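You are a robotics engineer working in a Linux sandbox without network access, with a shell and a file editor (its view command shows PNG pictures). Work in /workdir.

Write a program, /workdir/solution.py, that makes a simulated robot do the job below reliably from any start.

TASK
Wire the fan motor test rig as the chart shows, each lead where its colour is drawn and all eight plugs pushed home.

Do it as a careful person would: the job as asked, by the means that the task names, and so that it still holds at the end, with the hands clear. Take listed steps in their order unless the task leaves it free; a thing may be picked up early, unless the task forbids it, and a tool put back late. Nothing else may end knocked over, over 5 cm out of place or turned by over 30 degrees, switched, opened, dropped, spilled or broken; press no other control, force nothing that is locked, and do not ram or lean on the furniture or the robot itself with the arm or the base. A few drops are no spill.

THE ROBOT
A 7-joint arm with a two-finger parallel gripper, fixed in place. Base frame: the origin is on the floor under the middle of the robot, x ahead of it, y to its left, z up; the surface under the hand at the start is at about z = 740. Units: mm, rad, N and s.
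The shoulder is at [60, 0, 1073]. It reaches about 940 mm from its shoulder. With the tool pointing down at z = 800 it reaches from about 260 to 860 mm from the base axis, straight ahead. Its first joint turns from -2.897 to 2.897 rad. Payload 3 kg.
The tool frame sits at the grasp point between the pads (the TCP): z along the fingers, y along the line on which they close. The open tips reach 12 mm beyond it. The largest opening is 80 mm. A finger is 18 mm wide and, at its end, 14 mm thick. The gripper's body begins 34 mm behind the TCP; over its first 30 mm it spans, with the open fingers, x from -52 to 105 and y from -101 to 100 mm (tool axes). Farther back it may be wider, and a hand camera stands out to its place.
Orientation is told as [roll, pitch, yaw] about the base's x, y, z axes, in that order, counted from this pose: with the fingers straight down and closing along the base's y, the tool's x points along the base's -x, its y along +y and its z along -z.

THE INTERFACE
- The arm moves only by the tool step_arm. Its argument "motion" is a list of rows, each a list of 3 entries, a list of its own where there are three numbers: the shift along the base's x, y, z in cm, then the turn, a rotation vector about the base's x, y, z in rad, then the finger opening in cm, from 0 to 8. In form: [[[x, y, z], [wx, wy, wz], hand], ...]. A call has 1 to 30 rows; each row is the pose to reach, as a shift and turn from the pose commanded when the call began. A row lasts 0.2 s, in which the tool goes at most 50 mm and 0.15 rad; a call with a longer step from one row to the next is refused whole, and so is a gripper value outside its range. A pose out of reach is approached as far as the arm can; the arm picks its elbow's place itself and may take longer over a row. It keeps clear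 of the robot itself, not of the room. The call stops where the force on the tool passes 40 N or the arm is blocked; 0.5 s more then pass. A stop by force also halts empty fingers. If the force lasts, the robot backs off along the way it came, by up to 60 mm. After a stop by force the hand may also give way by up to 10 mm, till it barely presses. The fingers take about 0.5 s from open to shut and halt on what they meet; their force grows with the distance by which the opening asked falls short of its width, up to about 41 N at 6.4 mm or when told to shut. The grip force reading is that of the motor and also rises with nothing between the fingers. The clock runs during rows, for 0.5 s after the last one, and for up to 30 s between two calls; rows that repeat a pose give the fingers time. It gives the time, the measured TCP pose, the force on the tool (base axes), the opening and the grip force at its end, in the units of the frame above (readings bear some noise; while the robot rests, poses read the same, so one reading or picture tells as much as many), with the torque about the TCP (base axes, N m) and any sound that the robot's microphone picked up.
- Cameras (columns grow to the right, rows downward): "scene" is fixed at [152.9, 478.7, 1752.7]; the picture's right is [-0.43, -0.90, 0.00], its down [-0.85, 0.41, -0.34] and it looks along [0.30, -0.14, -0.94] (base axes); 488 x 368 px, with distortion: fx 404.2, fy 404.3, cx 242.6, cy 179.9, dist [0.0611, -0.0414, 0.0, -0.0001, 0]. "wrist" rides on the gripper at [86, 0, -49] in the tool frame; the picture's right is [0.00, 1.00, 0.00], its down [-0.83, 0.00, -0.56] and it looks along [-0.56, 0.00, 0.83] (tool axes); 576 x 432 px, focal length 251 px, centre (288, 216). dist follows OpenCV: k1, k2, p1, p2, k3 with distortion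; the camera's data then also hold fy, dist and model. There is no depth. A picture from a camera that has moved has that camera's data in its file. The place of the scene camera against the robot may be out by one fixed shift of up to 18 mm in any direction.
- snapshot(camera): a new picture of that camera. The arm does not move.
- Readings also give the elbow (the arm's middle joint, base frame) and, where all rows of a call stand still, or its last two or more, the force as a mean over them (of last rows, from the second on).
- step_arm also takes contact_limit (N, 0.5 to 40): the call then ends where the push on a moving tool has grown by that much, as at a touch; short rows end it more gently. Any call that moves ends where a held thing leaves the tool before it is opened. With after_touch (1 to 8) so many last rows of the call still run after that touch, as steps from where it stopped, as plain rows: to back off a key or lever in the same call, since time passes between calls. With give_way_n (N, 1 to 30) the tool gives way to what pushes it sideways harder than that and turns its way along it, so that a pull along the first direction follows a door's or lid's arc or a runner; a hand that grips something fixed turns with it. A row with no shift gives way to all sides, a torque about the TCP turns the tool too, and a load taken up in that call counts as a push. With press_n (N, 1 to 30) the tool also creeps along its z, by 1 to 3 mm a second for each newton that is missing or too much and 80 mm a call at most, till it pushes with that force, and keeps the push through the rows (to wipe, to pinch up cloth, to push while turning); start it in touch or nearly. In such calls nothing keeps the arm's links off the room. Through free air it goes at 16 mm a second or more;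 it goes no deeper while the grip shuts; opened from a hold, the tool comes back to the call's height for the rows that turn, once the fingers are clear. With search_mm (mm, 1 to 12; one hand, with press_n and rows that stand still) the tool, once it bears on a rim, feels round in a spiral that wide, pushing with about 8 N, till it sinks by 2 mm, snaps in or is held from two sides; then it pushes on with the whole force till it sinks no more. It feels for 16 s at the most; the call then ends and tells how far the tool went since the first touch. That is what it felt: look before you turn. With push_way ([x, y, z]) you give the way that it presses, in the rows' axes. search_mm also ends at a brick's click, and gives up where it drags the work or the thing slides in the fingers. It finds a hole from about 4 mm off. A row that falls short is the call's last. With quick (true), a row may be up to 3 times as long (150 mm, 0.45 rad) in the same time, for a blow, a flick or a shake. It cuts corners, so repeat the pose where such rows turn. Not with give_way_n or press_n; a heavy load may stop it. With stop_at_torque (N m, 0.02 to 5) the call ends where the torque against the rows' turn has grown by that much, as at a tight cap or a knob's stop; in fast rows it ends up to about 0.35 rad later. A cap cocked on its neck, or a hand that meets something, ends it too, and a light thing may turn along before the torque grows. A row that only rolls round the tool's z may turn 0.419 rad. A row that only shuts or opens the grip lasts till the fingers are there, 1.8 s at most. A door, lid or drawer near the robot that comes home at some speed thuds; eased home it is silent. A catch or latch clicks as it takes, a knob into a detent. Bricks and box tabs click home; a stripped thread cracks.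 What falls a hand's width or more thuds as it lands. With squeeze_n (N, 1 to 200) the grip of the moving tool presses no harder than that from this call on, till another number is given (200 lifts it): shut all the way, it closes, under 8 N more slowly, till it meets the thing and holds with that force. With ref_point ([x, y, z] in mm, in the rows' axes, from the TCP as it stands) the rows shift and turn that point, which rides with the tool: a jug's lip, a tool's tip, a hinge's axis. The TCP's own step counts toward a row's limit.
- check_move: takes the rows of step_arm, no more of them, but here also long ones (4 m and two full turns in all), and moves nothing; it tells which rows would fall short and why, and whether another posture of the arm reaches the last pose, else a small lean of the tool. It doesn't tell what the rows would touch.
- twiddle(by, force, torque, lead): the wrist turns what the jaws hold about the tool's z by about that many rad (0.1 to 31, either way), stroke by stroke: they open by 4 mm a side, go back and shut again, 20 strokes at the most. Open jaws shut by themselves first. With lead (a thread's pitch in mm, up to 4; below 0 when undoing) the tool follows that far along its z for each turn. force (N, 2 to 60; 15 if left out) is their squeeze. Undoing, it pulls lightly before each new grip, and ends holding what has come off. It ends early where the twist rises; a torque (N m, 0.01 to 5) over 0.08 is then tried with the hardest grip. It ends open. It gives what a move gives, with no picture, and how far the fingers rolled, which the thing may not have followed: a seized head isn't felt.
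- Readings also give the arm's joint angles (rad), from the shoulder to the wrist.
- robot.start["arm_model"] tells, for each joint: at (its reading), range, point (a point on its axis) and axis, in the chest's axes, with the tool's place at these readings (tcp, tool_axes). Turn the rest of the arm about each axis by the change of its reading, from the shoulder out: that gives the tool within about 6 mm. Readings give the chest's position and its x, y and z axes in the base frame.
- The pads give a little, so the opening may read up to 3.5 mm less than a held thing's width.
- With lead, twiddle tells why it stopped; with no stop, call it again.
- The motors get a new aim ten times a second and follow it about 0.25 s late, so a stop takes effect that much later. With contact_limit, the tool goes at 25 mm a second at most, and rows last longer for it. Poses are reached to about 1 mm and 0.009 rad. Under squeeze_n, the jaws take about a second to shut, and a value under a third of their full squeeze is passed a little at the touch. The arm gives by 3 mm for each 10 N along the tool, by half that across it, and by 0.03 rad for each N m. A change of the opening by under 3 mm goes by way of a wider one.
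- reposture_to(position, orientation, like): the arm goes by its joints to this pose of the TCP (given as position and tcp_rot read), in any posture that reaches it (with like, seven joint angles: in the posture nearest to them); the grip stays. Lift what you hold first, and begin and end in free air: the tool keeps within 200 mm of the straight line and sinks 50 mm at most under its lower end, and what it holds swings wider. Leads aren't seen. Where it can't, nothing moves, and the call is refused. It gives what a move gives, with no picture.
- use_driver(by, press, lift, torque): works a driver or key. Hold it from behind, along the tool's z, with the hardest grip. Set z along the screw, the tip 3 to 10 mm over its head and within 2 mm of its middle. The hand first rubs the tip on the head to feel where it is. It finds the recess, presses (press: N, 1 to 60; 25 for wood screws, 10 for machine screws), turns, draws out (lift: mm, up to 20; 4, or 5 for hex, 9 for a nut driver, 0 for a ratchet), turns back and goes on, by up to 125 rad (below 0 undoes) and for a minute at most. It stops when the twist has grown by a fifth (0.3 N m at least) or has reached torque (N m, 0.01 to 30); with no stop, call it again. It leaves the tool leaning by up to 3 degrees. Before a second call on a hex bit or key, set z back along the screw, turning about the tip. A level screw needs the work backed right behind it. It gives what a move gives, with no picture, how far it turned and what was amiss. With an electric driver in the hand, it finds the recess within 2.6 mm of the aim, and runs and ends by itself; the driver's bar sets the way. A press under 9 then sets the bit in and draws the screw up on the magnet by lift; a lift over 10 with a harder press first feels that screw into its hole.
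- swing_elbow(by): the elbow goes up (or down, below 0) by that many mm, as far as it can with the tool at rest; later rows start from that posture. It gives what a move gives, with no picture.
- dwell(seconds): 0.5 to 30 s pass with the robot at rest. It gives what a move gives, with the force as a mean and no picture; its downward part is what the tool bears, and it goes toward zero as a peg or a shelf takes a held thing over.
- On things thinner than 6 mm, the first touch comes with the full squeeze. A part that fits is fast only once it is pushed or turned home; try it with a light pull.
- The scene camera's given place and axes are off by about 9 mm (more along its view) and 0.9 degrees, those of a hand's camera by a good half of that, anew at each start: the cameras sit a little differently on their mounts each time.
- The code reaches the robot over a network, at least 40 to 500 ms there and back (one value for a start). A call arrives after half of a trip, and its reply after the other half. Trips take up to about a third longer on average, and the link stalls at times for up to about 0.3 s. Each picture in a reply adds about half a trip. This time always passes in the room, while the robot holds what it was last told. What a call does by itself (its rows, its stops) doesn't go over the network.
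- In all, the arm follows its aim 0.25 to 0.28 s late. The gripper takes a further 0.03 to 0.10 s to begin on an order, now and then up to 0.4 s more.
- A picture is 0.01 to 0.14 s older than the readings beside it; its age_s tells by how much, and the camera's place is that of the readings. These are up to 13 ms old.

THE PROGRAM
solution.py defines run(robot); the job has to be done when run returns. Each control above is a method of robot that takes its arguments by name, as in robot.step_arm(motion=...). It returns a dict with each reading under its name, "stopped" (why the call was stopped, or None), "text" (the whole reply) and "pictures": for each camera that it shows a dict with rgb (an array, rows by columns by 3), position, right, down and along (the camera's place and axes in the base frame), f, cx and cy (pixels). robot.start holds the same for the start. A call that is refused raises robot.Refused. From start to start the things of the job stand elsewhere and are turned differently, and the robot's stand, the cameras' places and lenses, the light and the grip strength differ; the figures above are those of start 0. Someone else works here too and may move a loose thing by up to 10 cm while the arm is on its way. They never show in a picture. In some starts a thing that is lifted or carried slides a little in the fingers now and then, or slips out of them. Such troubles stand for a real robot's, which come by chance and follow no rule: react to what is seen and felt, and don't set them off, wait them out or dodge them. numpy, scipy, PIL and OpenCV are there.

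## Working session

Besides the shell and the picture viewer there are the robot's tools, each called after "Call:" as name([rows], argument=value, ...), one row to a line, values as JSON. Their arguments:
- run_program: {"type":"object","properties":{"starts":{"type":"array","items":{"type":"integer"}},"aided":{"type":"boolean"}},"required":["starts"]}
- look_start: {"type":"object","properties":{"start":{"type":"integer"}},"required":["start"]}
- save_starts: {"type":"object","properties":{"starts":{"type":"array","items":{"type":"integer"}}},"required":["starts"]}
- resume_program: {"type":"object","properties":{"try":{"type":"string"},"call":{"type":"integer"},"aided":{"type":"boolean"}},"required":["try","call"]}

Start 0 reads:
time: 0.0
position: [211.1, 428.6, 1017.2]
tcp_rot: [0.0, 0.0, 0.0]
force: [-0.7, -0.3, 0.1]
torque: [-0.02, 0.0, -0.02]
grip_width: 79.8
finger_force: 0.0
joint angles: [1.216, -0.209, 0.014, 2.454, 0.003, 0.897, 1.229]
elbow: [64.9, 11.1, 1397.2]
chest position: [0.0, 0.0, 1073.0]
chest axes: [[1.0, -0.0002, 0.0], [0.0002, 1.0, 0.0], [0.0, 0.0, 1.0]]
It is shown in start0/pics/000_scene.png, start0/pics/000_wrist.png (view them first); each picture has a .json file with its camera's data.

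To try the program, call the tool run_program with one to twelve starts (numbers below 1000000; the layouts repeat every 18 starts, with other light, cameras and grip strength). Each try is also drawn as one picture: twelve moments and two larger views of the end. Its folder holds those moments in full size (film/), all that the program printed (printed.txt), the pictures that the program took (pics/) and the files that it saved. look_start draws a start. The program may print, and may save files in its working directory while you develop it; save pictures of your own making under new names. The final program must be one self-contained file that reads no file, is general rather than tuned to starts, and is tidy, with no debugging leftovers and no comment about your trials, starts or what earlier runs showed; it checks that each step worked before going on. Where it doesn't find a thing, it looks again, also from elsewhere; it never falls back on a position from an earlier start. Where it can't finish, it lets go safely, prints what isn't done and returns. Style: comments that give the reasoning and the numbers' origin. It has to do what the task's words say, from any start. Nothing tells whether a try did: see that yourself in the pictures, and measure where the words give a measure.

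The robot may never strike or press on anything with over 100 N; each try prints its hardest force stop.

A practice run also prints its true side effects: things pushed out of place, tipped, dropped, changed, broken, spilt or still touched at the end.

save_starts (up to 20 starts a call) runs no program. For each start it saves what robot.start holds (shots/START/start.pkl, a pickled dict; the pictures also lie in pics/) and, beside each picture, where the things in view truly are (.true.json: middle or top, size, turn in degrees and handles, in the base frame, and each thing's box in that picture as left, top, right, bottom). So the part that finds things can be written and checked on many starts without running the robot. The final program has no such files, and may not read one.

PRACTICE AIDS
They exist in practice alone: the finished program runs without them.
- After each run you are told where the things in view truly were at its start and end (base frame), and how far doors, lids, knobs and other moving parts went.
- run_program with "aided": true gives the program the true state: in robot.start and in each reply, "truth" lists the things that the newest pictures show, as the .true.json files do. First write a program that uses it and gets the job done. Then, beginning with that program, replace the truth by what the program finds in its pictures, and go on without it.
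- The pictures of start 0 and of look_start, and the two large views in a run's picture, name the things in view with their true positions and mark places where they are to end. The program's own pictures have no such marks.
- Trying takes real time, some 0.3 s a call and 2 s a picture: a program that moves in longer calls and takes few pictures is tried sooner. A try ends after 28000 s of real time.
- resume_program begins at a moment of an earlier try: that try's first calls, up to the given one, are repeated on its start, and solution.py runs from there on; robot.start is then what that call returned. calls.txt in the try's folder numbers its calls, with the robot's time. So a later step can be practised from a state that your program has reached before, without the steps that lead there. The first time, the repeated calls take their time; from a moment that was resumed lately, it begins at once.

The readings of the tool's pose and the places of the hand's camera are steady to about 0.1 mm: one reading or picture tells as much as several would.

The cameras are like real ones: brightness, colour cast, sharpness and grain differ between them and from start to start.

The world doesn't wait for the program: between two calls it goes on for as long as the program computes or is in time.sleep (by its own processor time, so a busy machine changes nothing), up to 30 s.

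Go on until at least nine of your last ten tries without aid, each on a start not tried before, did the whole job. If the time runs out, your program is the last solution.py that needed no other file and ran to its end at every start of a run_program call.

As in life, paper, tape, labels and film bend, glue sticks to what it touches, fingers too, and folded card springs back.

```bash
cd /workdir; ls -laR . | head -50; cat start0/pics/*.json; nproc; free -g; python3 -c "import cv2, scipy, numpy; print(cv2.__version__, scipy.__version__, numpy.__version__)"
```

```text
.:
total 16
drwxr-xr-x  4 agent agent 4096 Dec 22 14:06 .
drwxr-xr-x 22 root  root  4096 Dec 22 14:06 ..
drwxr-xr-x  2 agent agent 4096 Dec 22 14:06 pics
drwxr-xr-x  3 agent agent 4096 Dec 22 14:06 start0

./pics:
total 8
drwxr-xr-x 2 agent agent 4096 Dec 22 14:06 .
drwxr-xr-x 4 agent agent 4096 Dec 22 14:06 ..

./start0:
total 12
drwxr-xr-x 3 agent agent 4096 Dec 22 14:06 .
drwxr-xr-x 4 agent agent 4096 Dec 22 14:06 ..
drwxr-xr-x 2 agent agent 4096 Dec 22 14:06 pics

./start0/pics:
total 628
drwxr-xr-x 2 agent agent   4096 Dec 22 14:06 .
drwxr-xr-x 3 agent agent   4096 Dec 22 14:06 ..
-rw-r--r-- 1 agent agent    273 Jan  1  1970 000_scene.json
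-rw-r--r-- 1 agent agent 275333 Jan  1  1970 000_scene.png
-rw-r--r-- 1 agent agent    193 Jan  1  1970 000_wrist.json
-rw-r--r-- 1 agent agent 345537 Jan  1  1970 000_wrist.png
{"position": [152.9, 478.7, 1752.7], "right": [-0.4307, -0.9025, 0.0], "down": [-0.8501, 0.4057, -0.3358], "along": [0.3031, -0.1446, -0.9419], "f": 404.2, "cx": 242.6, "cy": 179.9, "fy": 404.3, "dist": [0.0611, -0.0414, 0.0, -0.0001, 0], "model": "radial", "age_s": 0.092}{"position": [123.6, 428.1, 1067.7], "right": [-0.0001, 1.0, -0.0007], "down": [0.8272, 0.0004, 0.562], "along": [0.562, -0.0005, -0.8272], "f": 250.7, "cx": 288.0, "cy": 216.0, "age_s": 0.017}2
               total        used        free      shared  buff/cache   available
Mem:               3           0           3           0           0           3
Swap:              0           0           0
4.12.0 1.16.1 2.3.5
```

View /workdir/start0/pics/000_scene.png

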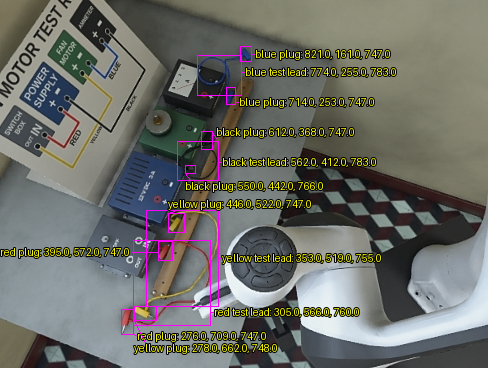

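View /workdir/start0/pics/000_wrist.png

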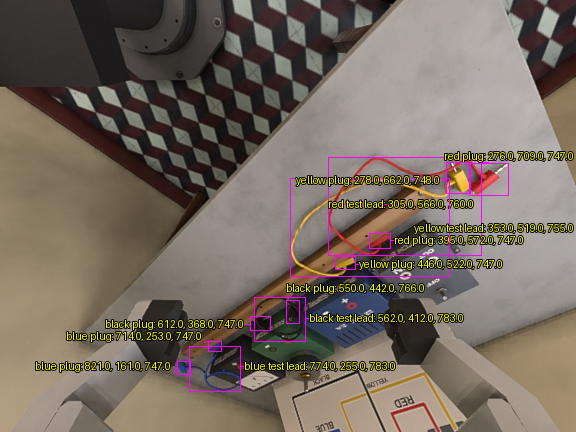

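Call:
save_starts(starts=[0,1,2,3,4,5,6,7,8,9,10,11,12,13,14,15,16,17])

```text
shots/0: start.pkl, pics/000_scene.true.json, pics/000_wrist.true.json
shots/1: start.pkl, pics/000_scene.true.json, pics/000_wrist.true.json
shots/2: start.pkl, pics/000_scene.true.json, pics/000_wrist.true.json
shots/3: start.pkl, pics/000_scene.true.json, pics/000_wrist.true.json
shots/4: start.pkl, pics/000_scene.true.json, pics/000_wrist.true.json
shots/5: start.pkl, pics/000_scene.true.json, pics/000_wrist.true.json
shots/6: start.pkl, pics/000_scene.true.json, pics/000_wrist.true.json
shots/7: start.pkl, pics/000_scene.true.json, pics/000_wrist.true.json
shots/8: start.pkl, pics/000_scene.true.json, pics/000_wrist.true.json
shots/9: start.pkl, pics/000_scene.true.json, pics/000_wrist.true.json
shots/10: start.pkl, pics/000_scene.true.json, pics/000_wrist.true.json
shots/11: start.pkl, pics/000_scene.true.json, pics/000_wrist.true.json
shots/12: start.pkl, pics/000_scene.true.json, pics/000_wrist.true.json
shots/13: start.pkl, pics/000_scene.true.json, pics/000_wrist.true.json
shots/14: start.pkl, pics/000_scene.true.json, pics/000_wrist.true.json
shots/15: start.pkl, pics/000_scene.true.json, pics/000_wrist.true.json
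shots/16: start.pkl, pics/000_scene.true.json, pics/000_wrist.true.json
shots/17: start.pkl, pics/000_scene.true.json, pics/000_wrist.true.json
```

```bash
cd /workdir; ls -R shots/0; cat shots/0/pics/000_scene.true.json; echo; python3 -c "
import pickle
s=pickle.load(open('shots/0/start.pkl','rb'))
for k,v in s.items():
    if k=='pictures':
        for c,p in v.items():
            print(c,{a:(b if a!='rgb' else b.shape) for a,b in p.items()})
    else: print(k,':',v)
"
```

```text
shots/0:
pics
start.pkl

shots/0/pics:
000_scene.json
000_scene.png
000_scene.true.json
000_wrist.json
000_wrist.png
000_wrist.true.json
{"time_s": 0.0, "things": [{"name": "red test lead", "centre": [305.0, 566.0, 760.0], "corners": [[274.0, 699.0, 747.0], [250.0, 546.0, 748.0], [329.0, 489.0, 771.0], [409.0, 575.0, 756.0]], "top_z": 773.0, "box": [133, 240, 210, 325]}, {"name": "red plug", "centre": [276.0, 709.0, 747.0], "size": [14.0, 23.0, 52.0], "yaw": -123.0, "tilt": 90, "foot_top_z": [740.0, 754.0], "box": [121, 309, 133, 334]}, {"name": "red plug", "centre": [395.0, 572.0, 747.0], "size": [14.0, 23.0, 52.0], "yaw": -53.0, "tilt": 91, "foot_top_z": [740.0, 755.0], "box": [158, 241, 172, 260]}, {"name": "yellow test lead", "centre": [353.0, 519.0, 755.0], "corners": [[287.0, 658.0, 749.0], [282.0, 553.0, 745.0], [404.0, 436.0, 762.0], [459.0, 527.0, 753.0]], "top_z": 771.0, "box": [146, 210, 218, 306]}, {"name": "yellow plug", "centre": [278.0, 662.0, 748.0], "size": [14.0, 23.0, 52.0], "yaw": -51.0, "tilt": 90, "foot_top_z": [740.0, 756.0], "box": [134, 306, 156, 320]}, {"name": "yellow plug", "centre": [446.0, 522.0, 747.0], "size": [14.0, 23.0, 52.0], "yaw": 28.0, "tilt": 90, "foot_top_z": [740.0, 754.0], "box": [168, 213, 184, 232]}, {"name": "blue test lead", "centre": [774.0,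 255.0, 783.0], "corners": [[772.0, 315.0, 796.0], [718.0, 262.0, 746.0], [816.0, 170.0, 747.0], [816.0, 203.0, 750.0]], "top_z": 801.0, "box": [197, 55, 241, 95]}, {"name": "blue plug", "centre": [821.0, 161.0, 747.0], "size": [14.0, 23.0, 52.0], "yaw": -85.0, "tilt": 90, "foot_top_z": [740.0, 755.0], "box": [240, 46, 251, 61]}, {"name": "blue plug", "centre": [714.0, 253.0, 747.0], "size": [14.0, 23.0, 52.0], "yaw": -134.0, "tilt": 90, "foot_top_z": [739.0, 755.0], "box": [226, 87, 235, 104]}, {"name": "black test lead", "centre": [562.0, 412.0, 783.0], "corners": [[523.0, 447.0, 784.0], [540.0, 370.0, 769.0], [607.0, 359.0, 747.0], [571.0, 461.0, 782.0]], "top_z": 810.0, "box": [177, 141, 218, 180]}, {"name": "black plug", "centre": [612.0, 368.0, 747.0], "size": [14.0, 23.0, 52.0], "yaw": 79.0, "tilt": 90, "foot_top_z": [740.0, 754.0], "box": [201, 131, 212, 149]}, {"name": "black plug", "centre": [550.0, 442.0, 766.0], "size": [14.0, 23.0, 52.0], "yaw": 144.0, "tilt": 14, "foot_top_z": [738.0, 795.0], "box": [185, 165, 195, 173]}]}
stopped : None
text : time: 0.0
position: [211.1, 428.6, 1017.2]
tcp_rot: [0.0, 0.0, 0.0]
force: [-0.7, -0.3, 0.1]
torque: [-0.02, 0.0, -0.02]
grip_width: 79.8
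finger_force: 0.0
joint angles: [1.216, -0.209, 0.014, 2.454, 0.003, 0.897, 1.229]
elbow: [64.9, 11.1, 1397.2]
chest position: [0.0, 0.0, 1073.0]
chest axes: [[1.0, -0.0002, 0.0], [0.0002, 1.0, 0.0], [0.0, 0.0, 1.0]]
time : 0.0
position : [211.1, 428.6, 1017.2]
tcp_rot : [0.0, 0.0, 0.0]
force : [-0.7, -0.3, 0.1]
torque : [-0.02, 0.0, -0.02]
grip_width : 79.8
finger_force : 0.0
joint angles : [1.216, -0.209, 0.014, 2.454, 0.003, 0.897, 1.229]
elbow : [64.9, 11.1, 1397.2]
chest position : [0.0, 0.0, 1073.0]
chest axes : [[1.0, -0.0002, 0.0], [0.0002, 1.0, 0.0], [0.0, 0.0, 1.0]]
scene {'position': array([ 152.9,  478.7, 1752.7]), 'right': array([-0.4307, -0.9025,  0.    ]), 'down': array([-0.8501,  0.4057, -0.3358]), 'along': array([ 0.3031, -0.1446, -0.9419]), 'f': 404.2, 'cx': 242.6, 'cy': 179.9, 'fy': 404.3, 'dist': array([ 0.0611, -0.0414,  0.    , -0.0001,  0.    ]), 'model': 'radial', 'age_s': 0.092, 'rgb': (368, 488, 3)}
wrist {'position': array([ 123.6,  428.1, 1067.7]), 'right': array([-1.e-04,  1.e+00, -7.e-04]), 'down': array([8.272e-01, 4.000e-04, 5.620e-01]), 'along': array([ 5.620e-01, -5.000e-04, -8.272e-01]), 'f': 250.7, 'cx': 288.0, 'cy': 216.0, 'age_s': 0.017, 'rgb': (432, 576, 3)}
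arm_model : {'at': [1.21684, -0.21031, 0.01484, 2.45446, 0.00384, 0.89727, 1.22924], 'range': [[-2.86234, 2.86234], [-1.72788, 1.72788], [-2.86234, 2.86234], [0.10472, 3.03687], [-2.86234, 2.86234], [-0.57596, 3.12414], [-3.64774, 2.07694]], 'point': [[60.0, 0.0, 0.0], [60.0, 0.0, 0.0], [37.1, -61.9, 309.0], [64.0, 14.2, 326.3], [181.6, 345.6, 151.3], [181.6, 345.6, 151.3], [211.1, 428.5, 44.3]], 'axis': [[0.0, 0.0, 1.0], [-0.938, 0.3466, 0.0], [-0.0723, -0.1958, 0.978], [-0.9429, 0.333, -0.0031], [0.2622, 0.7365, -0.6236], [-0.9421, 0.3353, 0.0], [0.0001, 0.0001, -1.0]], 'slides': [False, False, False, False, False, False, False], 'tcp': [211.1, 428.5, -55.7], 'tool_axes': [[-1.0, 0.0003, -0.0001], [0.0003, 1.0, 0.0001], [0.0001, 0.0001, -1.0]]}
```

```bash
cd /workdir; mkdir -p v; cat > mont.py <<'E'
import sys, numpy as np, cv2
def mont(files, out, cols=3, scale=1.0):
    ims=[cv2.imread(f) if isinstance(f,str) else f for f in files]
    ims=[cv2.resize(i,None,fx=scale,fy=scale,interpolation=cv2.INTER_CUBIC) for i in ims]
    h=max(i.shape[0] for i in ims); w=max(i.shape[1] for i in ims)
    rows=(len(ims)+cols-1)//cols
    M=np.zeros((rows*h,cols*w,3),np.uint8)
    for k,i in enumerate(ims):
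        M[k//cols*h:k//cols*h+i.shape[0],k%cols*w:k%cols*w+i.shape[1]]=i
    cv2.imwrite(out,M)
if __name__=='__main__':
    mont(sys.argv[4:],sys.argv[1],int(sys.argv[2]),float(sys.argv[3]))
E
python3 mont.py v/a.png 3 1.3 shots/{0,1,2,3,4,5,6,7,8}/pics/000_scene.png
python3 mont.py v/b.png 3 1.3 shots/{9,10,11,12,13,14,15,16,17}/pics/000_scene.png
python3 mont.py v/c.png 1 3 shots/0/pics/000_scene.png
```

```text
(no output)
```

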